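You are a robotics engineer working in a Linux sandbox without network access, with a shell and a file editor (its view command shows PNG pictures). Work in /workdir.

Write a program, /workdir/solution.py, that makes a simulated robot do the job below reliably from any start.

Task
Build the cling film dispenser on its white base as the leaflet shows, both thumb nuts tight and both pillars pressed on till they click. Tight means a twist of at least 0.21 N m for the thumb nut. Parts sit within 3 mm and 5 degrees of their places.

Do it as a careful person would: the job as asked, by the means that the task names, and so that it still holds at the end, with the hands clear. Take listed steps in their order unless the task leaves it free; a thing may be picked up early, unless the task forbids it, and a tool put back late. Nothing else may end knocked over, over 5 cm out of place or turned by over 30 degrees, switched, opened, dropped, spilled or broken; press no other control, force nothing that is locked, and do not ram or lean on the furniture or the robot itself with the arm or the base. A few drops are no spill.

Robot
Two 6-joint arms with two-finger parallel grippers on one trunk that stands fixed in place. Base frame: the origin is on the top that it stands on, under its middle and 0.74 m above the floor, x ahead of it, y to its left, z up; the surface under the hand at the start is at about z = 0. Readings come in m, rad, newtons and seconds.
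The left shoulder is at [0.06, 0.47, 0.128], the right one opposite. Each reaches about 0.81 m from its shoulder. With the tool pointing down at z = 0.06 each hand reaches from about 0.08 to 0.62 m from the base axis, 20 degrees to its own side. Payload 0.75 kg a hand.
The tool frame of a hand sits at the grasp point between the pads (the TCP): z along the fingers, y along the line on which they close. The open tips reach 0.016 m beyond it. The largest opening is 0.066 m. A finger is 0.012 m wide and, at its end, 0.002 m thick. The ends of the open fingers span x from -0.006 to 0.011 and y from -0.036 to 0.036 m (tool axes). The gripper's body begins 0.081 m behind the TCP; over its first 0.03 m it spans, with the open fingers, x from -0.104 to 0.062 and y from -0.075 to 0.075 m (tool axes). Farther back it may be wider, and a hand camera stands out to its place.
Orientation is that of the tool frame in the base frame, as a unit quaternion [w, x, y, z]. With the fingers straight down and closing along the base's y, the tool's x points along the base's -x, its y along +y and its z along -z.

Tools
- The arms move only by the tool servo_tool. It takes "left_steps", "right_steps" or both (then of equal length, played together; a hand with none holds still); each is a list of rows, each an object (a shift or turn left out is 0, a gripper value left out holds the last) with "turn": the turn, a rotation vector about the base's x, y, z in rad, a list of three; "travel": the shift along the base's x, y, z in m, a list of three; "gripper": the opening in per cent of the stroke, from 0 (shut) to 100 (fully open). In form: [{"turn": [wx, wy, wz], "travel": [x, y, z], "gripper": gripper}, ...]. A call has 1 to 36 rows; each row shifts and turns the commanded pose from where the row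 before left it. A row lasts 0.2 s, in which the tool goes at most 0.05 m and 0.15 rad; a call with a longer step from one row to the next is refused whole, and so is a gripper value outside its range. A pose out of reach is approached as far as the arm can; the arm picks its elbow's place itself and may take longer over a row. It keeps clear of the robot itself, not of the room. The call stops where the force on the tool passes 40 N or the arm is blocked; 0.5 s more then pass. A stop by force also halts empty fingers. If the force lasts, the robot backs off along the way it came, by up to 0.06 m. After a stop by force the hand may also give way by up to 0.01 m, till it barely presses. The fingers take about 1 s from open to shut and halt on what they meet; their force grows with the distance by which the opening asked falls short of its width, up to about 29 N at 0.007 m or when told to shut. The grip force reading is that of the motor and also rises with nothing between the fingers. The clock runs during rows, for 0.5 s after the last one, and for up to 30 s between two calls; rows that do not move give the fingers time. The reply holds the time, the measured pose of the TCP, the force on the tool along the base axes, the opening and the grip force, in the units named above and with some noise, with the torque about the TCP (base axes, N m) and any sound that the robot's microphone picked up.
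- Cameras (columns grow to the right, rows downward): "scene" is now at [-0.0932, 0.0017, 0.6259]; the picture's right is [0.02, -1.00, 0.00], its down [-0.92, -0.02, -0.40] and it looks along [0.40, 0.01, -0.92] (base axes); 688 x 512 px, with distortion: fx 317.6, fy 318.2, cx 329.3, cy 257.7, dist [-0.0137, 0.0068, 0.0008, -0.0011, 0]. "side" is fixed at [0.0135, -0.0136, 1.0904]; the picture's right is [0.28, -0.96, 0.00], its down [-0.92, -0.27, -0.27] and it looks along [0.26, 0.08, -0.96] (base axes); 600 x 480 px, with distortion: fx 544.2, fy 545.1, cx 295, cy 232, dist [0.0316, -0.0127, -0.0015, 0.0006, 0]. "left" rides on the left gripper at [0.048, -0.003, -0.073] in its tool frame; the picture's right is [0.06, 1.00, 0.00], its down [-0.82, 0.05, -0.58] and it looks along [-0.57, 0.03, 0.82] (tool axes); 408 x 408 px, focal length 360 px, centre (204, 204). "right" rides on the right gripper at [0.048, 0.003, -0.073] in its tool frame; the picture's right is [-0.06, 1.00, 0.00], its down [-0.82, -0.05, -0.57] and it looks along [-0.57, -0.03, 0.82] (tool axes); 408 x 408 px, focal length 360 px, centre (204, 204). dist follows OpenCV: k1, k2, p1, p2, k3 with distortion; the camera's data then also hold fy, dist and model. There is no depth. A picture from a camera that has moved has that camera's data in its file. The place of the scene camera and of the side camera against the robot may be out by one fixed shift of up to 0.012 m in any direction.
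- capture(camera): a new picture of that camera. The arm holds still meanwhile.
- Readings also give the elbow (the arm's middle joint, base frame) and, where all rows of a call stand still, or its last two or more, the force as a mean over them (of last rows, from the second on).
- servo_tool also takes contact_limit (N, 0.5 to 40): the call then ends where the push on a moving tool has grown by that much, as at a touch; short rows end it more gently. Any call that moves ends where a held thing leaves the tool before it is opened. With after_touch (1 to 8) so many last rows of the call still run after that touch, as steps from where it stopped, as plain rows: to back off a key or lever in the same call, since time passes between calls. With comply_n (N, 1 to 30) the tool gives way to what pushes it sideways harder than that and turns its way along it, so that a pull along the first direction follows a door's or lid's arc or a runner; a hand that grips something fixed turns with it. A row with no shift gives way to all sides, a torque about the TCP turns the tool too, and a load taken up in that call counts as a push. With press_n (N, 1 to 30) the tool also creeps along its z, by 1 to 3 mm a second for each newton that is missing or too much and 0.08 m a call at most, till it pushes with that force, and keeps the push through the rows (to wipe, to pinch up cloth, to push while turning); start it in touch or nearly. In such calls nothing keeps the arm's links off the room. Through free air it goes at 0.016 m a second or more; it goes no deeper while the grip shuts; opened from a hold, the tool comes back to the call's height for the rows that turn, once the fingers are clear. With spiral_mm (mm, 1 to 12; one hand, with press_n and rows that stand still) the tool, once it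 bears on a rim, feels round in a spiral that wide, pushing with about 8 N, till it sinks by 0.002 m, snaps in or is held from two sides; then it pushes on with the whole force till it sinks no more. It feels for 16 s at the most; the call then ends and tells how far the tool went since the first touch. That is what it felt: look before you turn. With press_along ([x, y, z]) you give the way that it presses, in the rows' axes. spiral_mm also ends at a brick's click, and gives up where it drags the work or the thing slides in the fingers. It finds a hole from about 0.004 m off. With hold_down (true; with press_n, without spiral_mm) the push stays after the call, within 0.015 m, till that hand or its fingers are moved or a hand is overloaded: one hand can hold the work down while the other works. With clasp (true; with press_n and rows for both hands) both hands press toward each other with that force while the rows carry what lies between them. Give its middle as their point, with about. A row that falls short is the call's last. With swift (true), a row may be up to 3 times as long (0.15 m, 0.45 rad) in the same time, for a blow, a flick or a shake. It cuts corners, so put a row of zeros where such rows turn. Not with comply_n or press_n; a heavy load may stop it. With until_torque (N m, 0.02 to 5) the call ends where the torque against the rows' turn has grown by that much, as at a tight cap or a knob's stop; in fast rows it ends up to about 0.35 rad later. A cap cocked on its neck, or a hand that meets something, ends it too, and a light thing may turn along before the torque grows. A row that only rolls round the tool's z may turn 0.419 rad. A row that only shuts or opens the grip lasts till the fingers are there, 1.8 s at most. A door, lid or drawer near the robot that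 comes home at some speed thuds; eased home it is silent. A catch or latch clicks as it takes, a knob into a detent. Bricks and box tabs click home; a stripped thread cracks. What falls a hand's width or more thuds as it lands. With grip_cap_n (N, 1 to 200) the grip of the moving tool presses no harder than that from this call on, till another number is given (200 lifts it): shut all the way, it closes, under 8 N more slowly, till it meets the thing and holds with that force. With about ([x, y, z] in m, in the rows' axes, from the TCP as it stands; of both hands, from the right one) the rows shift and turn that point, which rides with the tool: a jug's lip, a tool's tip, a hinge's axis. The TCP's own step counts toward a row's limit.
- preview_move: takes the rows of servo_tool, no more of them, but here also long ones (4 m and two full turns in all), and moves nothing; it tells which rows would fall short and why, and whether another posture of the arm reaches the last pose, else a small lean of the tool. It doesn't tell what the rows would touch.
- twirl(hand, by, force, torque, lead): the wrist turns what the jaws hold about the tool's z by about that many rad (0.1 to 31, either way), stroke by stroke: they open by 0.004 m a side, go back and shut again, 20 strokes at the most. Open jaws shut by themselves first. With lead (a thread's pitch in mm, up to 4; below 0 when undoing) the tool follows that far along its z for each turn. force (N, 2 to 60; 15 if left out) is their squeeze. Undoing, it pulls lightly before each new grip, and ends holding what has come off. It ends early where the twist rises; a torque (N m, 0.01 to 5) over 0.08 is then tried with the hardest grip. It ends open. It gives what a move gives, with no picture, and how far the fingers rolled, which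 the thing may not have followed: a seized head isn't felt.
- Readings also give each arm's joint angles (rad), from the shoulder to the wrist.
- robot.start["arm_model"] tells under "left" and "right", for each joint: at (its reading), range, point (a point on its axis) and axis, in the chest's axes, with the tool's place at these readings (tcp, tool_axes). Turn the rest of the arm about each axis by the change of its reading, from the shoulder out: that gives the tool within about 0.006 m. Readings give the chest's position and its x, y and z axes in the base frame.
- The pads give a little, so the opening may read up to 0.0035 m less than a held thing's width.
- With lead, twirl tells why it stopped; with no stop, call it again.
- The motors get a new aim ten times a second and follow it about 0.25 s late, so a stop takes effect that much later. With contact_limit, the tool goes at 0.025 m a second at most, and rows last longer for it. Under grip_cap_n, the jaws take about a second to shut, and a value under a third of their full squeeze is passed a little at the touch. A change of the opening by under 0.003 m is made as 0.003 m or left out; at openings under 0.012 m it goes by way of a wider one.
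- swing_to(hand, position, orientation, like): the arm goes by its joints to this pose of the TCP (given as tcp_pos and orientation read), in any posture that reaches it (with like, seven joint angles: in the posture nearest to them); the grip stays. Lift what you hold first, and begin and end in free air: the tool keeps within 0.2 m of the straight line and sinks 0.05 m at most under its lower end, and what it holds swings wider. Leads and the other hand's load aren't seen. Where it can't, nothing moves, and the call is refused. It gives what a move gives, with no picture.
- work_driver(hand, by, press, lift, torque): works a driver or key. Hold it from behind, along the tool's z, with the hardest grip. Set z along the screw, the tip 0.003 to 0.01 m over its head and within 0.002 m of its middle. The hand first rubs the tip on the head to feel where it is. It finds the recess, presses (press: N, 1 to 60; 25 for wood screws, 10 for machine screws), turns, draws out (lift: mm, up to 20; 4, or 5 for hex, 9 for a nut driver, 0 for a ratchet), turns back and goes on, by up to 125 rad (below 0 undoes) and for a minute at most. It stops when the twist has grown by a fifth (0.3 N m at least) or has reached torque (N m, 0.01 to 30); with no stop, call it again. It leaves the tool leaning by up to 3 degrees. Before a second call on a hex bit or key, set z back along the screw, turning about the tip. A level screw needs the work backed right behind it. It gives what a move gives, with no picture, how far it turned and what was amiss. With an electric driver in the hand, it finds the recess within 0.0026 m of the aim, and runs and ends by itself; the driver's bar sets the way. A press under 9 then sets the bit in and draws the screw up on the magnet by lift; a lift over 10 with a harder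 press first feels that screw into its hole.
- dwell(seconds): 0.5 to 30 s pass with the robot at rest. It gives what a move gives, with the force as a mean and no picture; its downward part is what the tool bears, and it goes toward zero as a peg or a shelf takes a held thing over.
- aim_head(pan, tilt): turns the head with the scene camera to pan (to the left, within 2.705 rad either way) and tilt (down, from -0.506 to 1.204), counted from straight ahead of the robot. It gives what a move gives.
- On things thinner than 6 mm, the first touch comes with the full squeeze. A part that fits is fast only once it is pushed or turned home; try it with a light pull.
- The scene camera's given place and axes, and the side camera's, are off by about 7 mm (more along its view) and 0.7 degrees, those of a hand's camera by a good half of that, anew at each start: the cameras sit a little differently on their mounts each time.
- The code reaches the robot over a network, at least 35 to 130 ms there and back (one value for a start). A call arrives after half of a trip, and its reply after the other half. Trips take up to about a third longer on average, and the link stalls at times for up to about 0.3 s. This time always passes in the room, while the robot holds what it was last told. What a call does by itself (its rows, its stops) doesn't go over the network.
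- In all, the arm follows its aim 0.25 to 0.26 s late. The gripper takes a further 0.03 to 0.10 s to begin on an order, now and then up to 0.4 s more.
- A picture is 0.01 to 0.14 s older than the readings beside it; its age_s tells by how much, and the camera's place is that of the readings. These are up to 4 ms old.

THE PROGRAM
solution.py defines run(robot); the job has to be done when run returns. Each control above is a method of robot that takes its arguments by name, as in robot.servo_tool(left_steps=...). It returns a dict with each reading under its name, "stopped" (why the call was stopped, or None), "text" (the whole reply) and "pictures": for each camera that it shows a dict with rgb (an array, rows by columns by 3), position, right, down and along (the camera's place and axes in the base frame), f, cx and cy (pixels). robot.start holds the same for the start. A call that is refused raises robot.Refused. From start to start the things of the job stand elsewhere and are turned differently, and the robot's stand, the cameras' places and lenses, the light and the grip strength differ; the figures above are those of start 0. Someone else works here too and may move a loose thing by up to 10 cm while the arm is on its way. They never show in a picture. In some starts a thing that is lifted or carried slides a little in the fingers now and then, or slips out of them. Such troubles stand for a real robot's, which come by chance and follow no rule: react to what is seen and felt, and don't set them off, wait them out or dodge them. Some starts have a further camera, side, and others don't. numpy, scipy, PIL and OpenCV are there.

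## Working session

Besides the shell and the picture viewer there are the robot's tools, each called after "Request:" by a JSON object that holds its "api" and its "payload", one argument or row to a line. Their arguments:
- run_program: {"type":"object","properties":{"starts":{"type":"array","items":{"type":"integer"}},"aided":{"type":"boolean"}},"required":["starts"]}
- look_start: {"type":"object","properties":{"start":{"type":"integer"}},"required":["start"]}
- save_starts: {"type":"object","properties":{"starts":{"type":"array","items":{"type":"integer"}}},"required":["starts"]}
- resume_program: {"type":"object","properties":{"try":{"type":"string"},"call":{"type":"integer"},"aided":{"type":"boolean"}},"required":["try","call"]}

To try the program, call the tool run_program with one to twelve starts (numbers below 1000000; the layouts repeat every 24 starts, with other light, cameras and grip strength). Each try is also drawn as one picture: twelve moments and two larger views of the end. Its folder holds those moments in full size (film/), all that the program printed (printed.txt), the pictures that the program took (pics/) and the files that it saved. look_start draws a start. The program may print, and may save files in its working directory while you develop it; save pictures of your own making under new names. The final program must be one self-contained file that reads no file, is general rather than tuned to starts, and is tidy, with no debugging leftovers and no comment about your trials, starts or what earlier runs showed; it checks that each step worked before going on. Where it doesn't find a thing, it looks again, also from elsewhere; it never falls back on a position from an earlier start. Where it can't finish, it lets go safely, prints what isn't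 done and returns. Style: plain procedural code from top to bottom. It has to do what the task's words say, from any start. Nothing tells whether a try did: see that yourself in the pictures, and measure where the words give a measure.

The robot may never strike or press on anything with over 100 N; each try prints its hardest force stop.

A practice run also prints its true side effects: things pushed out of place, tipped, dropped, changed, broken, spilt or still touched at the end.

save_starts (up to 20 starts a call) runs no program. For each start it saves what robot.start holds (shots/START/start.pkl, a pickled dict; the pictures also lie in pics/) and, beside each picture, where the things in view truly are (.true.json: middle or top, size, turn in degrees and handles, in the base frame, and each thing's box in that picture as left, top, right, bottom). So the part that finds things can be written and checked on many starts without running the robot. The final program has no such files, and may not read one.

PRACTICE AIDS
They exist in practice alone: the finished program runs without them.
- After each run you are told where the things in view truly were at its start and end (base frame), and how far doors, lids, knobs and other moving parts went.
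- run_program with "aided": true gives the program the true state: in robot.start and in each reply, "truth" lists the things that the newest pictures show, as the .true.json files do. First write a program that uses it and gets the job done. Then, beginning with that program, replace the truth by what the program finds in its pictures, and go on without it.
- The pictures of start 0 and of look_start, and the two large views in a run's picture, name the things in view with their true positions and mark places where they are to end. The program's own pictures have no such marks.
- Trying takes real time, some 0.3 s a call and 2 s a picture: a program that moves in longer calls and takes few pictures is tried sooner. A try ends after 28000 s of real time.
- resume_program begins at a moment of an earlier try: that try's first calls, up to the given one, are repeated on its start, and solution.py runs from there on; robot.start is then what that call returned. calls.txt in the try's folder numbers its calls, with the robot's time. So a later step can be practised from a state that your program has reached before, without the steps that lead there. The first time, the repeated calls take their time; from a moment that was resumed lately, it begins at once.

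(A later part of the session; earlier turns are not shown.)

```bash
cd /workdir && cat src/e_scene.py src/f_hand.py
```

```text
# ---------------------------------------------------------------- finding things with the scene camera

BASE_TOP = 10 * MM
COUNTS = {'ring': 1, 'bracket': 2, 'pillar': 2, 'nut': 2, 'rod': 2, 'film': 1, 'roller': 2}
REST_HEIGHT = {'ring': 14, 'bracket': 0, 'pillar': 0, 'nut': 0, 'rod': 26, 'film': 37, 'roller': 26}
REST_YAWS = {'bracket': range(0, 360, 12), 'pillar': [0], 'nut': [0], 'rod': range(0, 180, 5)}
# How a thing lies that has tipped over: a bracket on its wall, a pillar on its side.
TIPPED = {'bracket': pose((0, 0, 2.9 * MM), rot((np.pi / 2, 0, 0))), 'pillar': pose((0, 25 * MM, 10 * MM), rot((np.pi / 2, 0, 0)))}
GLANCES = ((0, 0), (0.35, 0), (-0.35, 0), (0, -0.2))
TABLE_SPOTS = [(x, y) for x in np.arange(0.02, 0.6, 0.08) for y in np.arange(-0.56, 0.57, 0.08)]


def solids(things):
    return [piece for thing in things for piece in moved(SHAPES[thing['kind']], thing['T'])]


def white_balance(view, base):
    """The factors that make the base's face a neutral grey of 200."""
    face = np.array(block(np.linspace(-0.11, 0.11, 15), np.linspace(-0.15, 0.15, 21), [0]))
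    pixels = project(view, apply(base, face))
    pixels = pixels[in_sight(view, pixels)]
    return 200 / np.percentile(sample(view['rgb'], pixels[None])[0], 70, axis=0)


def find_base(picture):
    """The base's pose, and the scene camera's error and white balance as the base shows them; or None."""
    stated = stated_pose(picture)
    view = make_view(picture, stated)
    red, blue = view['rgb'][..., 0], view['rgb'][..., 2]
    pale = ((red > 0.85 * blue) & (red > 0.6 * np.percentile(red, 98))).astype(np.float32)
    rests = [flat(0, 0, BASE_TOP, yaw * DEG) for yaw in range(-18, 19, 6)]
    score, guess = search(view, SHAPES['base'][:1], rests, pale, pale, [s for s in TABLE_SPOTS if s[0] < 0.4])
    T, share, _ = fit(view, SHAPES['base'], guess, [0.02, 0.02, 0.015, 0.015, 0.015, 0.1], span=10)
    if score < 0.6 or share < 0.6:
        return None
    base = flat(*T[:2, 3], BASE_TOP, yaw_of(T))
    return base, inv(stated) @ base @ inv(T) @ stated, white_balance(view, T)


def find_leaflet(view, base):
    pale = colour_mask(view['rgb'], 'pale').astype(np.float32) * (1 - silhouette(view, moved(SHAPES['base'], base)))
    guesses = [flat(base[0, 3] + 0.16, base[1, 3] + y) for y in np.arange(-0.24, 0.2, 0.03)]
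    fits = [fit(view, SHAPES['leaflet'], guess, [0.02, 0.03, 1e-3, 1e-3, 0.02, 0.1], span=14) for guess in guesses]
    return max(fits, key=lambda entry: entry[1])[0]


def over_base(cell, T):
    x, y, _ = np.abs(apply(inv(cell['base']), T[:3, 3]))
    return x < 0.1235 and y < 0.164


def tipped(thing):
    return thing['kind'] in TIPPED and thing['T'][2, 2] < 0.5


def at_height(T, eye, height):
    """T slid along the line of sight to that height."""
    ray = T[:3, 3] - eye
    return pose(T[:3, 3] + ray * (height - T[2, 3]) / ray[2], T[:3, :3])


def find_things(cell, view, kind, near=False):
    """The things of a kind that lie loose and aren't noted yet; places that twice proved empty don't count.

    Only a view from near by tells a thing that has tipped over from one that stands."""
    shape, found, count = SHAPES[kind], [], missing(cell, kind)
    known = cell['things'] + [a for a in cell['misses'] if a['kind'] == kind
                              and sum(norm(gap(a['T'], b['T'])[:2]) < 0.012 for b in cell['misses']) > 1]
    colour = shape[0]['colour']
    mask = np.float32(colour_mask(view['rgb'], colour) & (view['hidden'] == 0))
    rests = [flat(0, 0, REST_HEIGHT[kind] * MM, yaw * DEG) for yaw in REST_YAWS.get(kind, range(0, 180, 10))]
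    if near and kind in TIPPED:
        rests += [flat(0, 0, 0, yaw * DEG) @ TIPPED[kind] for yaw in range(0, 360, 12)]
    while len(found) < count:
        alike = [thing for thing in known + found if thing['kind'] != 'base' or colour in LIGHT]
        taken = silhouette(view, solids(alike), grow=1)
        score, guess = search(view, shape, rests, mask * (1 - 0.75 * taken), mask * (1 - taken), TABLE_SPOTS)
        LOG.append(('search', kind, score))  # DEV
        if score < 0.42:
            break
        if not REST_HEIGHT[kind] and over_base(cell, guess):
            guess = at_height(guess, view['T'][:3, 3], guess[2, 3] + BASE_TOP)
        T = fit(view, shape, guess, [0.005, 0.005, 1e-4, 1e-3, 1e-3, 0.1], solids(known + found), span=5)[0]
        found.append({'kind': kind, 'T': T, 'doubt': 1 - score, 'eye': view['T'][:3, 3]})
    return found


def scene_picture(cell, glance):
    if glance != cell['glance']:
        cell['robot'].aim_head(pan=cell['head'][0] + glance[0], tilt=cell['head'][1] + glance[1])
        cell['glance'] = glance
    return cell['robot'].capture(camera='scene')['pictures']['scene']


def scene_view(cell, picture):
    return make_view(picture, stated_pose(picture) @ cell['scene_error'], cell['balance'])


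def missing(cell, kind):
    return COUNTS[kind] - sum(thing['kind'] == kind for thing in cell['things'])


def survey(cell, wanted):
    """Notes where the loose things lie; looks from other head angles too till the wanted kinds are all found."""
    cell['things'] = [thing for thing in cell['things'] if thing['kind'] not in COUNTS or thing.get('seen')]
    for glance in GLANCES:
        view = scene_view(cell, scene_picture(cell, glance))
        for kind in COUNTS:
            cell['things'] += find_things(cell, view, kind)
        if not any(missing(cell, kind) for kind in wanted):
            break
    print('survey', ' '.join('%s(%d,%d,%d;%.1f)' % (t['kind'][:3], *(t['T'][:2, 3] * 1000), yaw_of(t['T']) / DEG, t['doubt']) for t in cell['things'] if t['kind'] in COUNTS and not t.get('seen')))  # DEV


# ---------------------------------------------------------------- measuring with the hand cameras

PADS, FASTENED = pose((0, 0, 6 * MM)), ('nut', 'pillar')


def hand_view(arm):
    """A new picture from the hand, placed by the calibrated arm, with the fingers masked."""
    picture = arm['robot'].capture(camera=arm['side'])['pictures'][arm['side']]
    view = make_view(picture, arm['camera'])
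    view['hidden'] = silhouette(view, finger_shape(arm['width']), grow=4)
    view['T'] = tool(arm) @ arm['camera']
    return view


def best_fit(view, shape, guess, sigma, others, span, steps):
    """The best of several fits, each begun a step away from the guess."""
    fits = [fit(view, shape, guess, sigma, others, span, nudged(guess, np.array(step, float))) for step in steps]
    best = max(fits, key=lambda entry: entry[1])
    fit(view, shape, guess, sigma, others, 3, best[0])  # DEV
    return best


def star(reach, turn=0.0):
    steps = [(0, 0), (reach, 0), (-reach, 0), (0, reach), (0, -reach)][:5 if reach else 1]
    return [(x, y, 0, 0, 0, a) for x, y in steps for a in sorted({0.0, turn, -turn})]


def calibrate(arm, base):
    """Finds the arm's errors that bring all its sightings of the base into agreement."""
    def residuals(errors):
        set_errors(arm, errors)
        return np.concatenate([root @ gap(tool(arm, q) @ arm['camera'] @ seen, base) for q, seen, root in arm['sightings']])

    errors = arm['errors']
    for _ in range(4):
        miss = residuals(errors)
        J = np.array([(residuals(errors + 1e-6 * e) - miss) / 1e-6 for e in np.eye(errors.size)]).T
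        misfit = np.sum(miss.reshape(-1, 6) ** 2, axis=1)
        weight = np.repeat(1 / (1 + misfit / (4 * np.median(misfit) + 20)) ** 2, 6)
        errors = errors - np.linalg.solve(J.T @ (J * weight[:, None]) + np.diag(ERROR_SIGMA ** -2),
                                          J.T @ (weight * miss) + errors / ERROR_SIGMA ** 2)
    set_errors(arm, errors)
    return np.sum(residuals(errors).reshape(-1, 6) ** 2, axis=1)


def sight_base(cell, arm, view, others=()):
    """Measures the base in a hand's picture and sharpens that arm's calibration by it."""
    base, known = cell['base'], len(arm['sightings'])
    steps, span = (star(0.015, 0.07), 30) if known < 2 else (star(0.006), 20) if known < 5 else (star(0), 8)
    doubt = np.array([0.02] * 3 + [0.06] * 3) / (1 if known < 5 else 5)
    T, share, information = best_fit(view, SHAPES['base'], base, doubt, others, span, steps)
    SHOW(view, 'base %.2f' % share)  # DEV
    print('  base', arm['side'], '%.2f' % share, gap(T, base)[:3] * 1000, gap(T, base)[3:] / DEG)  # DEV
    if share < 0.7:
        return False
    if not known:
        arm['balance'] = white_balance(view, T)
    noise = np.linalg.inv(4 * information + 100 * np.eye(6)) + np.diag([0.3 * MM] * 3 + [1.5e-3] * 3) ** 2
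    variances, axes = np.linalg.eigh(noise)
    arm['sightings'].append((arm['q'], inv(view['T']) @ T, (axes / np.sqrt(variances)).T))
    arm['misfit'] = calibrate(arm, base)
    view['T'] = tool(arm) @ arm['camera']
    return True


def seat_camera(arm):
    """Finds where the camera sits on the hand from how it sees the fingers."""
    view = make_view(arm['robot'].capture(camera=arm['side'])['pictures'][arm['side']], arm['seat'])
    T, share, _ = best_fit(view, finger_shape(arm['width']), np.eye(4), [3 * MM] * 3 + [6e-3] * 3, (), 30, star(4 * MM))
    SHOW(view, 'fingers %.2f' % share)  # DEV
    if share > 0.7:
        arm['seat'] = pose((-1.1 * MM, 0, 0), rot((0, 2e-3, 0))) @ inv(T) @ arm['seat']
        set_errors(arm, arm['errors'])
    return share > 0.7


def learn_arm(cell, arm):
    """Looks at the base from several sides till the arm's errors are known."""
    sign = np.sign(arm['points'][1][1])
    vantages = [(0.03, 0.09, 0.30, -50, 0), (-0.06, 0.08, 0.22, -130, 8), (0.05, 0.12, 0.20, -80, -8),
                (-0.06, 0.06, 0.21, 0, 10), (0.04, 0.12, 0.21, 50, 0), (-0.07, 0.03, 0.19, -40, -12),
                (0.05, 0.13, 0.18, 5, 12), (-0.05, 0.1, 0.26, -90, 0), (0.0, 0.1, 0.26, 20, 0)]
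    seated = False
    for x, y, distance, yaw, lean in vantages:
        T = pointing((0, 0, 0), sign * yaw * DEG, (0, lean * DEG, 0))
        camera = T @ arm['seat']
        T[:3, 3] = apply(cell['base'], (x, sign * y, 0)) - camera[:3, 2] * distance - camera[:3, 3]
        T[2, 3] = max(T[2, 3], 0.11)
        T[:2, 3] = aloft(arm, T, True)[:2, 3]
        path = line(arm, arm['q'], T, 0.18, solve(arm, T)) if arm['sightings'] else None
        if (follow(arm, path) if path else travel(arm, T, FULL_OPENING)):
            seated = seated or seat_camera(arm)
            if seated and sight_base(cell, arm, hand_view(arm)) and np.sum(arm['misfit'] < 40) >= 7:
                break
    print(arm['side'], 'errors', arm['errors'] * 1000, 'misfit', arm.get('misfit'))  # DEV
    return len(arm['sightings']) >= 5 and park(arm)


def look_over(cell, arm, kind, spot):
    """The things of a kind, not noted yet, that a hand's camera finds from high over a spot of the table."""
    x, y = np.subtract(spot, arm['points'][1][:2])
    T = pointing((0, 0, 0), np.arctan2(y, x)) @ pose(axes=rot((0, 12 * DEG, 0)))
    camera = T @ arm['camera']
    T[:3, 3] = np.r_[spot, 0] - 0.36 * camera[:3, 2] - camera[:3, 3]
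    if not travel(arm, aloft(arm, T, True), FULL_OPENING):
        return []
    view = hand_view(arm)
    finds = find_things(cell, dict(view, rgb=np.float32(view['rgb'] * arm['balance'])), kind, near=True)
    SHOW(view, 'over %s' % kind)  # DEV
    print('  look over', kind, spot, [(t['T'][:3, 3] * 1000, round(yaw_of(t['T']) / DEG), tipped(t), round(t['doubt'], 2)) for t in finds], len(CALLS))  # DEV
    return [dict(thing, seen=tipped(thing)) for thing in finds if thing['doubt'] < 0.4]


def scout(cell, kind):
    """Searches the table with both hand cameras for a thing that the head doesn't see, and notes the clearest find."""
    finds = []
    for arm in cell['arms'].values():
        for x, y in ((0.15, 0.12), (0.22, 0.36), (0.45, 0.4), (0.4, 0.12)):
            finds += look_over(cell, arm, kind, (x, np.sign(arm['points'][1][1]) * y))
        park(arm)
    cell['things'] += sorted(finds, key=lambda thing: thing['doubt'])[:1]


def look_again(cell, arm, thing):
    """Looks whether a thing that wasn't found, or has slipped out, lies tipped over near its last place."""
    cell['things'] = [other for other in cell['things'] if other is not thing]
    for find in filter(tipped, look_over(cell, arm, thing['kind'], thing['T'][:2, 3])):
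        cell['things'].append(find)
        cell['misses'] = []


def measure(view, kind, guess, sigma, others, steps):
    """The best fit of a thing, its share and its covariance; a nut's ribs are tried in several places."""
    shapes = [moved(SHAPES[kind], flat(0, 0, 0, turn * DEG)) for turn in range(0, 45 if kind == 'nut' else 1, 9)]
    fits = [best_fit(view, shape, guess, sigma, others, 16, steps) for shape in shapes]
    T, share, information = max(fits, key=lambda entry: entry[1])
    fit(view, shapes[int(np.argmax([f[1] for f in fits]))], guess, sigma, others, 3, T)  # DEV
    return T, share, np.linalg.inv(information + np.linalg.inv(sigma))


def around(cell, thing):
    return solids(other for other in cell['things'] if other is not thing)


def locate(cell, arm, thing, along, across):
    """Measures a resting thing whose place is in doubt by so much; false if it is not there."""
    view, kind, T, others = hand_view(arm), thing['kind'], thing['T'], around(cell, thing)
    axes = np.kron(np.eye(2), flat(0, 0, 0, yaw_of(T))[:3, :3])
    sigma = axes @ np.diag([along, across, 0.35 * MM, 0.007, 0.007, 0.05 if kind == 'nut' else 15 * across]) ** 2 @ axes.T
    steps = [axes @ (x * along, y * across, 0, 0, 0, 0) for x, y, *_ in star(1) + [(2, 0), (-2, 0)]]
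    found, share, spread = measure(view, kind, T, sigma, others, steps)
    if share < 0.75 and REST_HEIGHT[kind]:
        # It may have fallen off its holder, or lie askew on it.
        sigma += axes @ np.diag([along, across, 12 * MM, 4 * DEG * (kind == 'ring'), 4 * DEG, 0]) ** 2 @ axes.T
        drops = [gap(at_height(T, thing['eye'], T[2, 3] + drop * MM), T) for drop in (-20, -10, 0, 10)]
        fallen = measure(view, kind, T, sigma, others, [drop + step for drop in drops for step in steps])
        if fallen[1] > share + 0.15:
            found, share, spread = fallen
            print('FALLEN')  # DEV
    SHOW(view, 'locate %s %.2f' % (kind, share))  # DEV
    print('  locate', kind, '%.2f' % share, gap(found, T)[:3] * 1000, gap(found, T)[3:] / DEG, 'sd', np.diag(spread)[:3] ** .5 * 1000)  # DEV
    if share < 0.55 or np.diag(spread)[:2].max() > (2.5 * MM) ** 2:
        return False
    thing['T'] = found
    return True


def fit_held(cell, arm, view, doubt, steps):
    """The held thing's pose in the tool, and its share; doubt and steps are in the tool's axes, in mm and degrees."""
    thing, here = arm['held'], tool(arm)
    guess = here @ arm['grasp']
    lever = np.kron(np.eye(2), here[:3, :3])
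    lever[:3, 3:] = np.cross(here[:3, :3].T, guess[:3, 3] - (here @ PADS)[:3, 3]).T
    lever *= np.repeat((MM, DEG), 3)
    sigma = lever @ np.diag(doubt) ** 2 @ lever.T
    T, share, _ = measure(view, thing['kind'], guess, sigma, around(cell, thing), [lever @ step for step in steps])
    g = np.linalg.solve(lever, gap(T, guess)); print('   fit_held', thing['kind'], doubt[0], '%.2f' % share, g[:3], g[3:], 'w %.1f' % (arm['width'] * 1000))  # DEV
    SHOW(view, 'held %s %s %.2f' % (thing['kind'], doubt[0], share))  # DEV
    return inv(here) @ T, share


def note_grasp(cell, arm):
    """Measures how a thing that has just been gripped lies in the fingers."""
    steps = [(0, y, 0, 0, 0, 0) for y in (0, 0.8, -0.8)]
    grasp, share = fit_held(cell, arm, hand_view(arm), (0.7, 0.6, 0.7, 0.7, 0.7, 1.0), steps)
    if share > 0.5:
        arm['grasp'] = grasp


def check_grasp(cell, arm, view):
    """Measures the held thing again, since it may have slid or swung between the pads; false if it can't be made out."""
    slides = ((0, 0, 0), (5, 0, 0), (-5, 0, 0), (0, 6, 0), (0, 0, 7), (0, 0, -7), (0, 6, 7), (0, 6, -7))
    swings = [(0, z, turn) for z in (-3, 4) for turn in (-36, -25, -14, 14, 25, 36)]
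    grasp, share = fit_held(cell, arm, view, (0.4, 0.25, 0.4, 0.25, 0.4, 0.3), [np.zeros(6)])
    for pitch, starts, margin in ((5, slides, 0.04), (20, swings, 0.2)):
        steps = [(x, 0, z, 0, turn, 0) for x, z, turn in starts]
        slid, slid_share = fit_held(cell, arm, view, (pitch * 0.2 + 3, 0.4, pitch * 0.2 + 3, 0.5, pitch, 0.5), steps)
        if slid_share > share + margin + 0.08 * (norm(gap(slid, grasp)[:3]) < 2 * MM):
            grasp, share = slid, slid_share
            print('SLID', len(CALLS))  # DEV
        if share > 0.6:
            break
    if share > 0.45:
        arm['grasp'] = grasp
    arm['held']['T'] = tool(arm) @ arm['grasp']
    return share > 0.45


def in_place(kind, T, seat):
    """Whether a thing is in its seat; a stud or peg holds a fastened thing upright, so its height counts most."""
    miss, leeway = gap(T, seat), 2 if kind in FASTENED else 1
    return abs(miss[2]) < 4 * MM and norm(miss[:2]) < leeway * 2.2 * MM and norm(miss[3:]) < leeway * 2.5 * DEG


def seated(cell, arm, thing, seat):
    """Looks at a thing that has been let go, from two heights if need be; true if it is in its seat.

    A fastened thing that can't be made out counts as seated, since its click or its twist has been felt."""
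    sigma = np.diag([2 * MM, 2 * MM, 3 * MM, 2 * DEG, 2 * DEG, 2 * DEG]) ** 2
    steps = star(3 * MM) + [(0, 0, 7 * MM, *(seat[:3, 1] * tilt * DEG)) for tilt in (-5, 0, 5)] + [(0, 0, 13 * MM, 0, 0, 0)]
    thing['seen'] = False
    for distance in (0.0, 0.05):
        if distance:
            move(arm, nudged(tool(arm), np.r_[-distance * tool(arm)[:3, 2] + (0, 0, 0.01), np.zeros(3)]))
        view = hand_view(arm)
        T, share, spread = measure(view, thing['kind'], seat, sigma, around(cell, thing), steps)
        level, level_share, _ = measure(view, thing['kind'], seat, sigma * np.diag([1, 1, 0.01, 0.02, 0.02, 1]),
                                        around(cell, thing), star(0))
        print('  level %.2f loose %.2f' % (level_share, share), gap(T, seat)[:3] * 1000)  # DEV
        if level_share > share - 0.08:
            T, share = level, level_share
        SHOW(view, 'seated %s %.2f' % (thing['kind'], share))  # DEV
        print('  seated', thing['kind'], '%.2f' % share, gap(T, seat)[:3] * 1000, gap(T, seat)[3:] / DEG, 'sd', np.diag(spread) ** .5 * 1000)  # DEV
        if share > 0.5:
            thing['T'], thing['seen'] = T, True
            if in_place(thing['kind'], T, seat):
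                return True
    return thing['kind'] in FASTENED and not thing['seen']
```

```bash
cd /workdir && cat src/g_plan.py src/inject.py src/b_shapes.py
```

```text
# ---------------------------------------------------------------- choosing grips

LYING = ('rod', 'roller', 'film')
THICKNESS = {'bracket': 6, 'nut': 29, 'pillar': 20, 'ring': 26, 'rod': 13, 'roller': 24, 'film': 60}
# Where the pads may meet each thing (mm) and at what cost; the dear ones are for a thing that lies on the bare table.
PAD_POINTS = {'bracket': {(0, 0, 66): 0}, 'nut': {(0, 0, 15): 0}, 'pillar': {(0, 0, 30): 0},
              'ring': {(-64, 0, 5): 0, (64, 0, 5): 3, (-64, 0, 12): 20, (64, 0, 12): 23},
              'rod': {(0, 0, 0): 0, (-25, 0, 0): 3, (0, 0, 5): 20}, 'roller': {(0, 0, 0): 0}, 'film': {(0, 0, -2): 0}}
# The leans of the hand (degrees) that leave each thing in the camera's view.
LEANS = {'bracket': (0, -10, 10, -20, 20, -28, 28), 'nut': (0, -12, 12, -24, 24), 'pillar': (0, -12, 12, -24, 24),
         'ring': (-8, 8, -16, 16, -24, 24), 'rod': (0, -10, -20, -28), 'roller': (0, -10, -20, -28), 'film': (0, -10, -20, -28)}
# For a thing that has tipped over: where the pads meet it as it lies, and the turns and leans of the hand.
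TIPPED_HOLDS = {'bracket': ((0, -2.7, 55), [(yaw, lean) for yaw in (0, 180) for lean in LEANS['bracket']]),
                'pillar': ((0, -5, 14), [(-90, 32), (-90, 40), (90, -32), (90, -38)])}
# The stages in which a bracket is rolled from its wall onto its foot: opening (mm), its turn and the hand's (degrees).
ROLL_STAGES = ((0, 13, 13), (0, 27, 27), (0, 40, 40), (16, 47, 40), (28, 58, 28), (40, 68, 15))
POLE_DISTANCE = 0.11


def grips(thing):
    """Ways to hold a thing: the tool's pose in the thing's frame, and the cost of that hold."""
    kind = thing['kind']
    if tipped(thing):
        point, turns = TIPPED_HOLDS[kind]
        return [(inv(TIPPED[kind]) @ flat(*np.array(point) * MM, yaw * DEG) @ pointing((0, 0, 0), 0, (0, lean * DEG, 0))
                 @ inv(PADS), 0) for yaw, lean in turns]
    return [(pointing(np.array(point) * MM, yaw, (0, lean * DEG, 0)) @ inv(PADS), cost)
            for point, cost in PAD_POINTS[kind].items()
            for yaw in ((0, np.pi) if kind == 'bracket' else (0,)) for lean in LEANS[kind]]


def symmetries(kind):
    """Turns that leave a thing looking the same."""
    if kind in LYING:
        return [flat(0, 0, 0, yaw) @ pose(axes=rot((roll * DEG, 0, 0))) for yaw in (0, np.pi) for roll in (0, -10, 10, -20, 20)]
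    return [flat(0, 0, 0, yaw * DEG) for yaw in range(0, 360, {'bracket': 360, 'ring': 180}.get(kind, 15))]


def upright(thing):
    """The thing's pose with any turn about a lying thing's own axis taken out."""
    T = thing['T']
    if thing['kind'] in LYING:
        return flat(*T[:3, 3], yaw_of(T)) @ pose(axes=rot((0, -np.arcsin(T[2, 0]), 0)))
    return T


def hand_points(opening):
    """Points on the fingers, the camera and the gripper's body, in the tool's frame."""
    points = []
    for finger in finger_shape(opening):
        tip, root = finger['points'][:4], finger['points'][[6, 7, 4, 5]]
        points += [tip + share * (root - tip) for share in np.linspace(0, 1, 13)]
        points += [(tip + share * (root - tip)).mean(0)[None] for share in np.linspace(0, 1, 13)]
    points.append(np.array(block(np.linspace(-104, 62, 15), np.linspace(-75, 75, 13), (-78, -125))) * MM)
    points.append(np.array(block((30, 48, 66), (-22, -7, 7, 22), (-58,))) * MM)
    points.append(np.array(block((-24, 0, 24), np.linspace(-opening / MM / 2 - 28, opening / MM / 2 + 28, 9), (-60,))) * MM)
    return np.vstack(points)


def clearance(points, obstacles):
    least = 3 * points[:, 2].min()
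    low, high = points.min(0) - 0.02, points.max(0) + 0.02
    for piece in obstacles:
        if piece['planes'] is not None and (piece['points'].max(0) > low).all() and (piece['points'].min(0) < high).all():
            least = min(least, (points @ piece['planes'][:, :3].T + piece['planes'][:, 3]).max(1).min())
    return least


def awkwardness(arm, T, points, obstacles):
    """How bad a pose is for the tool that comes down on it; infinite if it won't do."""
    wrist = wrist_offset(arm, raised(T, 0.035))
    stretch, links = norm(wrist), arm['points'][1][:2] + np.linspace(0, 1, 20)[:, None] * wrist[:2]
    tilt = np.arccos(np.clip(-T[2, 2], -1, 1))
    q = solve(arm, T) if tilt < 1.05 and stretch < 0.592 and np.linalg.norm(links, axis=1).min() > POLE_DISTANCE else None
    if q is None or abs(q[5]) > 2.85:
        return np.inf
    room = min(clearance(apply(stage, points), obstacles) for stage in (T, raised(T, 0.02), raised(T, 0.06), backed(T, 0.04)))
    if room < 0.5 * MM:
        return np.inf
    column = np.linalg.norm(apply(T, points)[:, :2] - links[0], axis=1).min()
    return ((tilt / 0.3) ** 2 + (max(0.0, stretch - 0.55) / 0.02) ** 2 + 0.15 * q[5] ** 2
            + 6 * max(0.0, 1 - room / 0.012) ** 2 + (max(0.0, 0.12 - column) / 0.018) ** 2
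            + 1.5 * sum(norm(gap(T, failed) / (1, 1, 1, 10, 10, 10)) < 0.015 for failed in arm['shunned']))


def open_for(kind, spare):
    return min(FULL_OPENING, (THICKNESS[kind] + 2 * spare) * MM)


def best_turn(arm, kind, T, grip, spare, obstacles):
    """The best of a thing's equal poses for this grip, and its cost."""
    points = hand_points(open_for(kind, spare))
    options = [(awkwardness(arm, T @ turn @ grip, points, obstacles), T @ turn) for turn in symmetries(kind)]
    return min(options, key=lambda entry: entry[0])


def roll_stages(T, grip):
    """The tool's poses and openings that roll a bracket, lying on its wall at T, over its corner onto its foot."""
    floor, fingertip, stages = T @ inv(TIPPED['bracket']), np.array([0, -5.4, 45]) * MM, []
    for opening, turn, roll in ROLL_STAGES:
        inner = pose(rot((-turn * DEG, 0, 0)) @ fingertip, rot((-roll * DEG, 0, 0)))
        middle = pose((0, max(opening - 5.4, 0) / 2 * MM, 0) - fingertip)
        stages.append((floor @ inner @ middle @ TIPPED['bracket'] @ grip, opening * MM))
    return stages


def plan_carry(cell, arm, thing, goal):
    """The easiest way for this arm to take a thing to the goal."""
    kind, obstacles = thing['kind'], around(cell, thing) + SHAPES['keep clear']
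    plan = {'cost': np.inf}
    for grip, cost in grips(thing):
        if goal[2, 2] < 0.5:
            cost += max(awkwardness(arm, T, hand_points(opening), obstacles) for T, opening in roll_stages(goal, grip)[3:])
        putting, end = best_turn(arm, kind, goal, grip, 2.5, obstacles)
        if cost + putting < plan['cost']:
            taking, start = best_turn(arm, kind, upright(thing), grip, 6, obstacles)
            if cost + putting + taking < plan['cost']:
                plan = {'cost': cost + putting + taking, 'arm': arm, 'thing': thing, 'grip': grip,
                        'start': start, 'end': end, 'relay': False}
    return plan


def is_free(cell, thing, T):
    """Whether the thing has room to stand there."""
    points = np.vstack([piece['points'] for piece in SHAPES[thing['kind']]])
    room = apply(T, block(*np.linspace(points.min(0), points.max(0), 12).T))
    room[:, 2] = np.clip(room[:, 2] - room[:, 2].min(), 9 * MM, 15 * MM) + room[:, 2].min()
    return clearance(room, around(cell, thing)) > 5 * MM


def relay_spots(cell, kind):
    """Places on the base that both arms reach, the handiest first."""
    middle = -cell['base'][1, 3]
    if kind == 'bracket':
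        spots = [(x, np.clip(middle, -0.09, 0.035)) for x in (0.02, -0.01)]
    else:
        spots = [(-0.1, np.clip(middle, -0.035, 0.035) if abs(middle) < 0.07 else np.sign(middle) * 0.105)]
        spots += [(x, np.clip(middle, -0.035, 0.035)) for x in (-0.1, -0.05, 0.0)]
    return [cell['base'] @ flat(*spot) for spot in spots]


def plan_righting(cell, thing):
    """The carry that stands a tipped thing up, or that lays a bracket where there is room to roll it over."""
    kind, base = thing['kind'], cell['base']
    if kind == 'bracket':
        floors = [base @ flat(0.02, y, 0, yaw) for y in (0, -0.05, 0.05) for yaw in np.arange(4) * np.pi / 2]
        floors.append(thing['T'] @ inv(TIPPED[kind]))
        goals = [T @ TIPPED[kind] for T in floors if is_free(cell, thing, T) and is_free(cell, thing, T @ TIPPED[kind])]
    else:
        spots = relay_spots(cell, kind) + [flat(*thing['T'][:2, 3], BASE_TOP * over_base(cell, thing['T']))]
        goals = [T for T in spots if is_free(cell, thing, T)]
    plans = [plan_carry(cell, arm, thing, goal) for goal in goals for arm in cell['arms'].values()]
    return dict(min(plans, key=lambda plan: plan['cost'], default={'cost': np.inf}), relay=True)


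def choose(cell, kind, seat):
    """The next carry: into the seat, or to a relay spot if no one arm does that well; None if there is none."""
    loose = [thing for thing in cell['things'] if thing['kind'] == kind and not thing.get('built')]
    begun = [thing for thing in loose if thing.get('seen') or over_base(cell, thing['T'])]

    def best(goals):
        plans = [plan_carry(cell, arm, thing, goal) for thing in begun or loose
                 for goal in goals(thing)[:1] for arm in cell['arms'].values()]
        return min(plans, key=lambda plan: plan['cost'] + 4 * plan.get('thing', {}).get('doubt', 0), default={'cost': np.inf})

    fallen = [thing for thing in loose if tipped(thing)]
    plan = plan_righting(cell, fallen[0]) if fallen else best(lambda thing: [seat])
    if not REST_HEIGHT[kind] and not fallen and (plan['cost'] == np.inf or (plan['cost'] > 9 and not begun)):
        relay = best(lambda thing: [spot for spot in relay_spots(cell, kind) if is_free(cell, thing, spot)])
        if relay['cost'] + 5 < plan['cost']:
            plan = dict(relay, relay=True)
    return plan if plan['cost'] < np.inf else None


# fault injection for practice only  # DEV
import random
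SCRIPT = {}
def report(arm, kind, what):
    r = arm['robot'].dwell(seconds=1.0)
    names = {'bracket': 'side bracket', 'ring': 'cup ring', 'nut': 'thumb nut', 'rod': 'guide rod', 'film': 'narrow film roll'}
    r = arm['robot'].capture(camera='scene')
    print('INJECT', what, kind, [(t['centre'], t['yaw'], t['tilt']) for t in r.get('truth', []) if t['name'] == names.get(kind, kind)], len(CALLS))
def drop(arm, what):
    kind = arm['held']['kind']
    play(arm, [arm['aim']] * 4, min(0.066, arm['width'] + 0.006))
    play(arm, [raised(arm['aim'], 0.03)] * 2)
    set_fingers(arm, 0)
    report(arm, kind, what)
plain_take, plain_line_up = take, line_up
def take(cell, arm, thing, grip):
    ok = plain_take(cell, arm, thing, grip)
    todo = SCRIPT.get(thing['kind'], [])
    if ok and todo and not tipped(thing):
        if todo[0] == 'pick':
            todo.pop(0); rise(arm, 0.008); drop(arm, 'pick'); return False
        if todo[0] == 'none':
            todo.pop(0)
        elif todo[0] == 'tip':
            todo.pop(0)
            T = tool(arm) @ arm['grasp']
            axis = T[:3, 0] * 42 * DEG if thing['kind'] == 'bracket' else tool(arm)[:3, 1] * (30 if thing['kind'] == 'pillar' else 60) * DEG
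            T = raised(pose(T[:3, 3], rot(axis) @ T[:3, :3]), -0.03 if thing['kind'] != 'nut' else 0.0)
            if move(arm, T @ inv(arm['grasp']), 0.04):
                play(arm, [arm['aim']] * 5, 0.05); rise(arm, 0.05); set_fingers(arm, 0); report(arm, thing['kind'], 'tip'); return False
    return ok
def line_up(cell, arm, seat, height, first_grasp):
    kind = arm['held']['kind']; todo = SCRIPT.get(kind, [])
    if todo and todo[0] == 'seat' and not tipped(arm['held']) and height > 0.011:
        todo.pop(0)
        travel(arm, pose((random.gauss(0, 0.002), random.gauss(0, 0.002), random.uniform(0, 0.02))) @ raised(seat @ inv(arm['grasp']), height))
        drop(arm, 'seat'); return False
    return plain_line_up(cell, arm, seat, height, first_grasp)

# The base's frame: middle of its top face, x away from the robot, y to the left. Sizes in mm.
STUD, PEG, WALL_Y = (56.5, 138.0), (-67.1, 68.0), 90.0
SLOTS = {'roller': 21.1, 'rod': 53.1}


def base_shape():
    shape = [solid(block((-123.5, 123.5), (-164, 164), (-10.3, 0)), 'pale'),
             rim(turned([(31.05, 0)], PEG[0], sides=48), 'line')]
    for s in (-1, 1):
        for x, y in ((110.5, 60.15), (-107.5, 148.1)):
            shape.append(solid(turned([(5.7, 0), (5.7, 0.8), (3.4, 2)], x, s * y), 'grey'))
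        for x in (STUD[0] - 45, STUD[0] + 45):
            shape.append(solid(turned([(2.9, 0), (2.9, 8.4), (1.5, 11)], x, s * STUD[1]), 'grey'))
        shape.append(solid(turned([(3.9, 0), (3.9, 20.4), (3.1, 21.2)], STUD[0], s * STUD[1]), 'grey'))
        shape.append(solid(turned([(4.9, 0), (4.9, 11.3), (3.5, 13.7)], PEG[0], s * PEG[1]), 'grey'))
    return shape


def bracket_shape():
    """Origin under the middle of the wall, x along the wall, y toward the foot."""
    wall = (-2.9, 3)
    shape = [solid(block((-60, 60), (-2.9, 62.8), (0, 5.4)), 'green'), solid(block((-65.6, 65.6), wall, (0, 63)), 'green')]
    cuts = [-65.6, -57.9, -48.3, -25.9, -16.3, 16.3, 25.9, 48.3, 57.9, 65.6]
    for a, b in zip(cuts[::2], cuts[1::2]):
        shape.append(solid(block((a, b), wall, (58, 73.4)) + block((a + 2, b - 2), wall, (76.9,)), 'green'))
    return shape + [rim(turned([(r, 5.4)], x, 45), 'bore') for x, r in ((-45, 3.7), (0, 4.75), (45, 3.7))]


def ring_shape():
    """Origin in the middle of the underside, x through the ears."""
    shape = []
    for k in range(24):
        angles = (k + np.array([-0.05, 0.5, 1.05])) * np.pi / 12
        shape.append(solid([(r * np.cos(a), r * np.sin(a), z) for r in (40, 50) for a in angles for z in (0, 7.4)], 'green'))
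    for s in (-1, 1):
        shape += [solid(block((45 * s, 81 * s), (-13, 13), (0, 7.4)), 'green'), rim(turned([(4.7, 7.4)], PEG[1] * s), 'bore')]
    return shape


def nut_shape():
    ribs = [solid(turned([(2.4, 7.3), (2.4, 18.3)], x, y, 10), 'black') for x, y, _ in turned([(13, 0)], sides=8)]
    return [solid(turned([(14.45, 7), (14.45, 19)], sides=32), 'black'), rim(turned([(4.3, 19)]), 'hole')] + ribs


def finger_shape(width):
    tip = [(x, y, 16) for x in (-0.4, 9.5) for y in (0.1, 1.7)]
    root = [(20.1, 0.7, -41.1), (22.6, 25.7, -44), (-21.3, 5.9, -44), (-21.3, 25.7, -44)]
    return [solid([(x, s * (y + width / 2 / MM), z) for x, y, z in tip + root], 'dark') for s in (-1, 1)]


def fixtures_shape():
    """The feet of the two arms and of the camera pole, in the robot's frame."""
    shape = [solid(turned([(52, 0), (52, 25)], sides=12), 'dark')]
    for y in (-470, 470):
        shape += [solid(turned([(radius, 0), (radius, top)], 60, y, 12), 'dark') for radius, top in ((108, 20), (70, 160))]
    return shape


SHAPES = {
    'base': base_shape(),
    'robot': fixtures_shape(),
    'bracket': bracket_shape(),
    'ring': ring_shape(),
    'nut': nut_shape(),
    'pillar': [solid(turned([(9.93, 0), (9.93, 45)]), 'orange'), solid(turned([(4, 44), (4, 55), (2.2, 58)]), 'orange')],
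    'rod': [solid(lying([(6.4, -87.2), (6.4, 87.2)]), 'red')],
    'roller': [solid(lying([(12, -82), (12, 82)]), 'white')]
    + [solid(lying([(14, 82 * s), (17, 85.3 * s), (17, 87 * s)]), 'white') for s in (-1, 1)],
    'film': [solid(lying([(29.75, -76), (29.75, 76)], 48), 'white')],
    'keep clear': [solid(turned([(radius, 0), (radius, top)], x, y), 'dark')
                   for x, y, radius, top in ((0, 0, 34, 400), (60, -470, 112, 90), (60, 470, 112, 90))],
    'leaflet': [solid(block((0, 4), (-210, 210), (0,)) + block((130, 134), (-210, 210), (265,)), 'pale')],
}
```

```bash
cd /workdir && cat src/a_geom.py src/c_vision.py
```

```text
import cv2
import numpy as np
from scipy.spatial import ConvexHull
from scipy.spatial.transform import Rotation

MM = 0.001
DEG = np.pi / 180


# ---------------------------------------------------------------- poses

def rot(vector):
    return cv2.Rodrigues(np.asarray(vector, float))[0]


def rotvec(matrix):
    return Rotation.from_matrix(matrix).as_rotvec()


def pose(position=(0, 0, 0), axes=np.eye(3)):
    T = np.eye(4)
    T[:3, :3], T[:3, 3] = axes, position
    return T


def flat(x, y, z=0.0, yaw=0.0):
    return pose((x, y, z), rot((0, 0, yaw)))


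def inv(T):
    return pose(-T[:3, :3].T @ T[:3, 3], T[:3, :3].T)


def apply(T, points):
    return np.asarray(points, float) @ T[:3, :3].T + T[:3, 3]


def nudged(T, step):
    """T shifted by step[:3] and turned about its own origin by step[3:], in the outer axes."""
    return pose(T[:3, 3] + step[:3], rot(step[3:]) @ T[:3, :3])


def gap(goal, T):
    return np.r_[goal[:3, 3] - T[:3, 3], rotvec(goal[:3, :3] @ T[:3, :3].T)]


def raised(T, height):
    return pose(T[:3, 3] + (0, 0, height), T[:3, :3])


def backed(T, height):
    """A tool's pose raised by that height without any shift along the line on which its fingers close."""
    way = (0, 0, 1) - T[2, 1] * T[:3, 1]
    return pose(T[:3, 3] + height * way / way[2], T[:3, :3])


def yaw_of(T):
    return np.arctan2(T[1, 0], T[0, 0])


def wrap(angle):
    return (angle + np.pi) % (2 * np.pi) - np.pi


def norm(vector):
    return float(np.linalg.norm(vector))


# ---------------------------------------------------------------- shapes
# A shape is a list of pieces: convex solids, and rims (closed lines drawn on a face).

def solid(points, colour):
    points = np.asarray(points, float) * MM
    planes = np.unique(np.round(ConvexHull(points).equations, 6), axis=0)
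    return {'points': points, 'planes': planes, 'colour': colour}


def rim(points, colour):
    return {'points': np.asarray(points, float) * MM, 'planes': None, 'colour': colour}


def block(xs, ys, zs):
    return [(x, y, z) for x in xs for y in ys for z in zs]


def turned(profile, x=0.0, y=0.0, sides=24):
    """Points of an upright round body from (radius, height) pairs."""
    angles = np.arange(sides) * 2 * np.pi / sides
    return np.array([(x + r * np.cos(a), y + r * np.sin(a), z) for r, z in profile for a in angles])


def lying(profile, sides=24):
    """The same with its axis along x."""
    return turned(profile, sides=sides)[:, [2, 0, 1]]


def moved(shape, T):
    pieces = []
    for piece in shape:
        planes = None if piece['planes'] is None else piece['planes'] @ inv(T)
        pieces.append({'points': apply(T, piece['points']), 'planes': planes, 'colour': piece['colour']})
    return pieces


# ---------------------------------------------------------------- pictures

LIGHT, GRAZING = ('pale', 'white'), 0.12


def colour_score(rgb, colour):
    """How much a pixel looks like that colour; a rise of 1 is a clear contrast."""
    r, g, b = rgb[..., 0], rgb[..., 1], rgb[..., 2]
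    total = r + g + b + 25
    if colour == 'green':
        return np.clip(((g - (r + b) / 2) / total - 0.01) / 0.11, 0, 1.1)
    if colour in ('orange', 'red'):
        return np.clip(((r - g) / total - 0.02) / 0.17, 0, 1.1 if colour == 'orange' else 2)
    if colour == 'pale':
        return (r - b) / total / 0.12 + np.log(total) / 1.5
    if colour == 'white':
        return np.log(np.minimum(r, b) + 10) / 0.35
    if colour == 'black':
        return -(rgb.max(-1) - rgb.min(-1)) / total / 0.1 - np.log(total) / 0.8
    if colour in ('bore', 'grey'):
        return -np.log(total) / 0.2 - 8 * colour_score(rgb, 'green')
    return -np.log(total) / 0.2


def colour_mask(rgb, colour):
    """The pixels of that colour in a picture that is balanced on the base's white."""
    r, g, b = rgb[..., 0], rgb[..., 1], rgb[..., 2]
    total = r + g + b + 25
    if colour == 'green':
        return (g - (r + b) / 2) / total > 0.065
    if colour == 'orange':
        return ((r - g) / total > 0.115) & ((g - b) / total > 0.035)
    if colour == 'red':
        return ((r - g) / total > 0.11) & ((g - b) / total < 0.05)
    if colour == 'black':
        return (b < 125) & (np.abs(b - r) < 12 + 0.14 * b) & (np.abs(g - r) < 10 + 0.1 * b)
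    return (np.minimum(r, b) > 115) & (np.abs(b - r) / total < 0.06)


def make_view(picture, T, balance=1.0):
    rgb = cv2.GaussianBlur(picture['rgb'].astype(np.float32), (0, 0), 0.7) * np.float32(balance)
    return {'rgb': rgb, 'T': T, 'focal': np.array([picture['f'], picture.get('fy', picture['f'])]),
            'centre': np.array([picture['cx'], picture['cy']]) - 0.5, 'dist': picture.get('dist'),
            'hidden': np.zeros(rgb.shape[:2], np.uint8)}


def stated_pose(picture):
    u, _, v = np.linalg.svd(np.array([picture['right'], picture['down'], picture['along']]).T)
    return pose(picture['position'], u @ v)


def project(view, points):
    p = (points - view['T'][:3, 3]) @ view['T'][:3, :3]
    xy = p[..., :2] / np.maximum(p[..., 2:], 0.005)
    if view['dist'] is not None:
        k1, k2, p1, p2 = view['dist'][:4]
        x, y = xy[..., 0], xy[..., 1]
        r2 = np.minimum(x * x + y * y, 3.0)
        scale = 1 + k1 * r2 + k2 * r2 * r2
        xy = np.stack([x * scale + 2 * p1 * x * y + p2 * (r2 + 2 * x * x),
                       y * scale + p1 * (r2 + 2 * y * y) + 2 * p2 * x * y], -1)
    return xy * view['focal'] + view['centre']


def sample(image, pixels):
    pixels = pixels.astype(np.float32)
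    return cv2.remap(image, pixels[..., 0], pixels[..., 1], cv2.INTER_LINEAR, borderMode=cv2.BORDER_REPLICATE)


def in_sight(view, pixels):
    height, width = view['hidden'].shape
    u, v = np.round(pixels[..., 0]).astype(int), np.round(pixels[..., 1]).astype(int)
    inside = (u >= 1) & (u < width - 1) & (v >= 1) & (v < height - 1)
    return inside & (view['hidden'][np.clip(v, 0, height - 1), np.clip(u, 0, width - 1)] == 0)


def silhouette(view, pieces, grow=0):
    image = np.zeros_like(view['hidden'])
    for piece in pieces:
        if piece['planes'] is not None:
            corners = np.clip(project(view, piece['points']), -4000, 4000)
            cv2.fillConvexPoly(image, cv2.convexHull(np.round(corners * 8).astype(np.int32)), 1, shift=3)
    return cv2.dilate(image, np.ones((2 * grow + 1,) * 2, np.uint8))


def ray_entry(planes, eye, rays):
    """Where each ray enters a convex solid, in ray lengths (infinite if it misses), and how steeply."""
    slope = rays @ planes[:, :3].T
    reach = -(planes[:, :3] @ eye + planes[:, 3]) / np.where(slope == 0, 1e-12, slope)
    face = np.arange(len(rays)), np.where(slope < 0, reach, -np.inf).argmax(1)
    leave = np.where(slope >= 0, reach, np.inf).min(1)
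    return np.where((reach[face] < leave) & (leave > 0), reach[face], np.inf), -slope[face] / np.linalg.norm(rays, axis=1)


def outline(view, shape, T, others=()):
    """Visible points on the shape's outline: place in the shape, outward normal in the picture, colour."""
    points, normals, colours = [], [], []
    eye, axes = view['T'][:3, 3], view['T'][:3, :3]
    for piece in shape:
        world = apply(T, piece['points'])
        depth = (world - eye) @ axes[:, 2]
        if depth.max() < 0.02:
            continue
        pixels = project(view, world)
        a = cv2.convexHull(pixels.astype(np.float32), returnPoints=False)[:, 0]
        b = np.roll(a, -1)
        along = pixels[b] - pixels[a]
        length = np.linalg.norm(along, axis=1) * (np.minimum(depth[a], depth[b]) > 0.02) + 1e-9
        ends = np.cumsum(length)
        if ends[-1] < 6:
            continue
        spacing = 2.5 if piece['colour'] == 'bore' else 5
        at = np.linspace(0, ends[-1], int(np.clip(ends[-1] / spacing, 12, 500)), endpoint=False) + 0.2
        edge = np.searchsorted(ends, at)
        share = 1 - (ends[edge] - at) / length[edge]
        share = share * depth[a[edge]] / (share * depth[a[edge]] + (1 - share) * depth[b[edge]])
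        points.append(piece['points'][a[edge]] * (1 - share[:, None]) + piece['points'][b[edge]] * share[:, None])
        normals.append(np.c_[along[edge, 1], -along[edge, 0]] / length[edge, None])
        colours += [piece['colour']] * len(edge)
    if not points:
        return np.zeros((0, 3)), np.zeros((0, 2)), np.array([], str)
    points, normals, colours = np.vstack(points), np.vstack(normals), np.array(colours)
    keep = in_sight(view, project(view, apply(T, points)))
    points, normals, colours = points[keep], normals[keep], colours[keep]
    rays = apply(T, points) - eye
    outward = normals @ axes[:, :2].T * (rays @ axes[:, 2:]) * 1.2 / view['focal'][0]
    keep = np.ones(len(points), bool)
    for number, piece in enumerate(moved(shape, T) + list(others)):
        if piece['planes'] is not None:
            entry = ray_entry(piece['planes'], eye, rays + outward)[0]
            alike = np.isin(colours, LIGHT) if piece['colour'] in LIGHT else colours == piece['colour']
            keep &= (entry > (0.985 if number < len(shape) else 0.96)) & (~alike | np.isinf(entry))
            if number < len(shape) and piece['colour'] == 'green':
                # A glossy face that is seen edge-on mirrors the background, so its far edge can't be trusted.
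                entry, steepness = ray_entry(piece['planes'], eye, rays - outward)
                keep &= np.isinf(entry) | (steepness > GRAZING)
    return points[keep], normals[keep], colours[keep]


def find_edges(view, pixels, normals, colours, span):
    """Along each normal, the offset of the best edge with the right colour inside, and how clear it is."""
    offsets = np.arange(-span - 2, span + 3, dtype=float)
    lines = pixels[:, None] + normals[:, None] * offsets[None, :, None]
    side = normals[:, None, ::-1] * (1, -1)
    rgb = sum(sample(view['rgb'], lines + k * side) for k in (-1, 0, 1)) / 3
    strength = np.linalg.norm(rgb[:, 3:-1] - rgb[:, 1:-3], axis=2)
    contrast = np.zeros_like(strength)
    for colour in set(colours):
        rows = colours == colour
        score = colour_score(rgb[rows], colour)
        contrast[rows] = score[:, :-4] - score[:, 4:]
        if colour == 'line':
            contrast[rows] = score[:, 2:-2] - np.maximum(score[:, :-4], score[:, 4:])
            strength[rows] = 30 * np.maximum(score[:, 2:-2] - (score[:, :-4] + score[:, 4:]) / 2, 0)
    free = in_sight(view, lines)
    contrast = np.clip(contrast, 0, 1) * (free[:, :-4] & free[:, 4:])
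    left, middle, right = strength[:, :-2], strength[:, 1:-1], strength[:, 2:]
    clear = np.minimum(middle / 14, 1) * contrast[:, 1:-1] * ((middle >= left) & (middle > right))
    best = np.argmax(clear * middle ** 0.3 / (1 + (offsets[3:-3] / span) ** 2), axis=1)
    pick = np.arange(len(best)), best
    bend = np.minimum(left[pick] - 2 * middle[pick] + right[pick], -1e-6)
    return offsets[3:-3][best] + np.clip(0.5 * (left[pick] - right[pick]) / bend, -0.5, 0.5), clear[pick]


def fit(view, shape, guess, sigma, others=(), span=12, start=None):
    """The pose near the guess at which the shape's outline lies on the picture's edges.

    Gives the pose, the share of the outline that was found, and the information matrix of the edges."""
    T = guess if start is None else start
    prior = np.diag(1 / np.square(sigma)) if np.ndim(sigma) == 1 else np.linalg.inv(sigma)
    spans = [max(3, int(round(span * 0.7 ** k))) for k in range(12) if span * 0.7 ** k > 1.4]
    for width in spans:
        points, normals, colours = outline(view, shape, T, others)
        if len(points) < 10:
            return guess, 0.0, np.zeros((6, 6))
        pixels = project(view, apply(T, points))
        offset, clear = find_edges(view, pixels, normals, colours, width)
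        edges = pixels + normals * offset[:, None]
        slopes = np.stack([np.sum((project(view, apply(nudged(T, 1e-5 * e), points)) - pixels) * normals, 1)
                           for e in np.eye(6)], 1) / 1e-5
        for scale in (0.7, 0.4, 0.25, 0.25):
            miss = np.sum((edges - project(view, apply(T, points))) * normals, 1)
            weight = clear ** 2 / (1 + (miss / (scale * width)) ** 2) ** 2 / max(1.0, width / 4) ** 2
            information = slopes.T @ (slopes * weight[:, None])
            T = nudged(T, np.linalg.solve(information + prior, slopes.T @ (weight * miss) + prior @ gap(guess, T)))
    view['last'] = (points, normals, colours, edges, clear, miss, T)  # DEV
    return T, float(np.mean((clear > 0.3) & (np.abs(miss) < 1.3))), information


def search(view, shape, rests, inside, around, spots):
    """Slides the shape's silhouette over a colour map near each spot, in each pose it can rest in.

    Gives the best pose and its score: the share filled, less a part of what spills over the outline."""
    def slide(T, reach):
        pixels = project(view, apply(T, corners))
        x, y = np.clip(pixels.min(0) - 4, 0, 2000).astype(int)
        right, bottom = np.minimum(pixels.max(0) + 6, inside.shape[::-1]).astype(int)
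        if min(right - x, bottom - y) < 12:
            return -1.0, T
        patch = dict(view, centre=view['centre'] - (x, y), hidden=view['hidden'][y:bottom, x:right])
        body = silhouette(patch, moved(shape, T))
        border = cv2.dilate(body, np.ones((7, 7), np.uint8)) - cv2.dilate(body, np.ones((3, 3), np.uint8))
        window = np.s_[y:bottom + 2 * reach, x:right + 2 * reach]
        filled, spilt = [cv2.matchTemplate(image[window], np.float32(stamp / (stamp.sum() + 1)), cv2.TM_CCORR)
                         for image, stamp in zip(padded[reach], (body, border))]
        score = filled - 0.6 * spilt
        _, best, _, at = cv2.minMaxLoc(score)
        here = project(view, T[:3, 3])
        slopes = (project(view, T[:3, 3] + MM * np.eye(3)[:2]) - here).T / MM
        return best, nudged(T, np.r_[np.linalg.solve(slopes, np.subtract(at, reach)), np.zeros(4)])

    corners = np.vstack([piece['points'] for piece in shape])
    padded = {reach: [np.pad(np.float32(image), reach) for image in (inside, around)] for reach in (6, 32)}
    tries = []
    for spot in spots:
        u, v = np.round(project(view, np.r_[spot, rests[0][2, 3]])).astype(int)
        if u > -20 and v > -20 and (around[max(v - 32, 0):v + 32, max(u - 32, 0):u + 32] > 0).sum() > 25:
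            tries += [slide(pose((*spot, 0)) @ rest, 32) for rest in rests]
    tries.sort(key=lambda entry: -entry[0])
    tries = [entry for entry in tries if min(norm(entry[1][:2, 3] - spot) for spot in spots) < 0.06]
    return max([slide(slide(T, 6)[1], 6) for _, T in tries[:8]], key=lambda entry: entry[0], default=(0.0, rests[0]))
```

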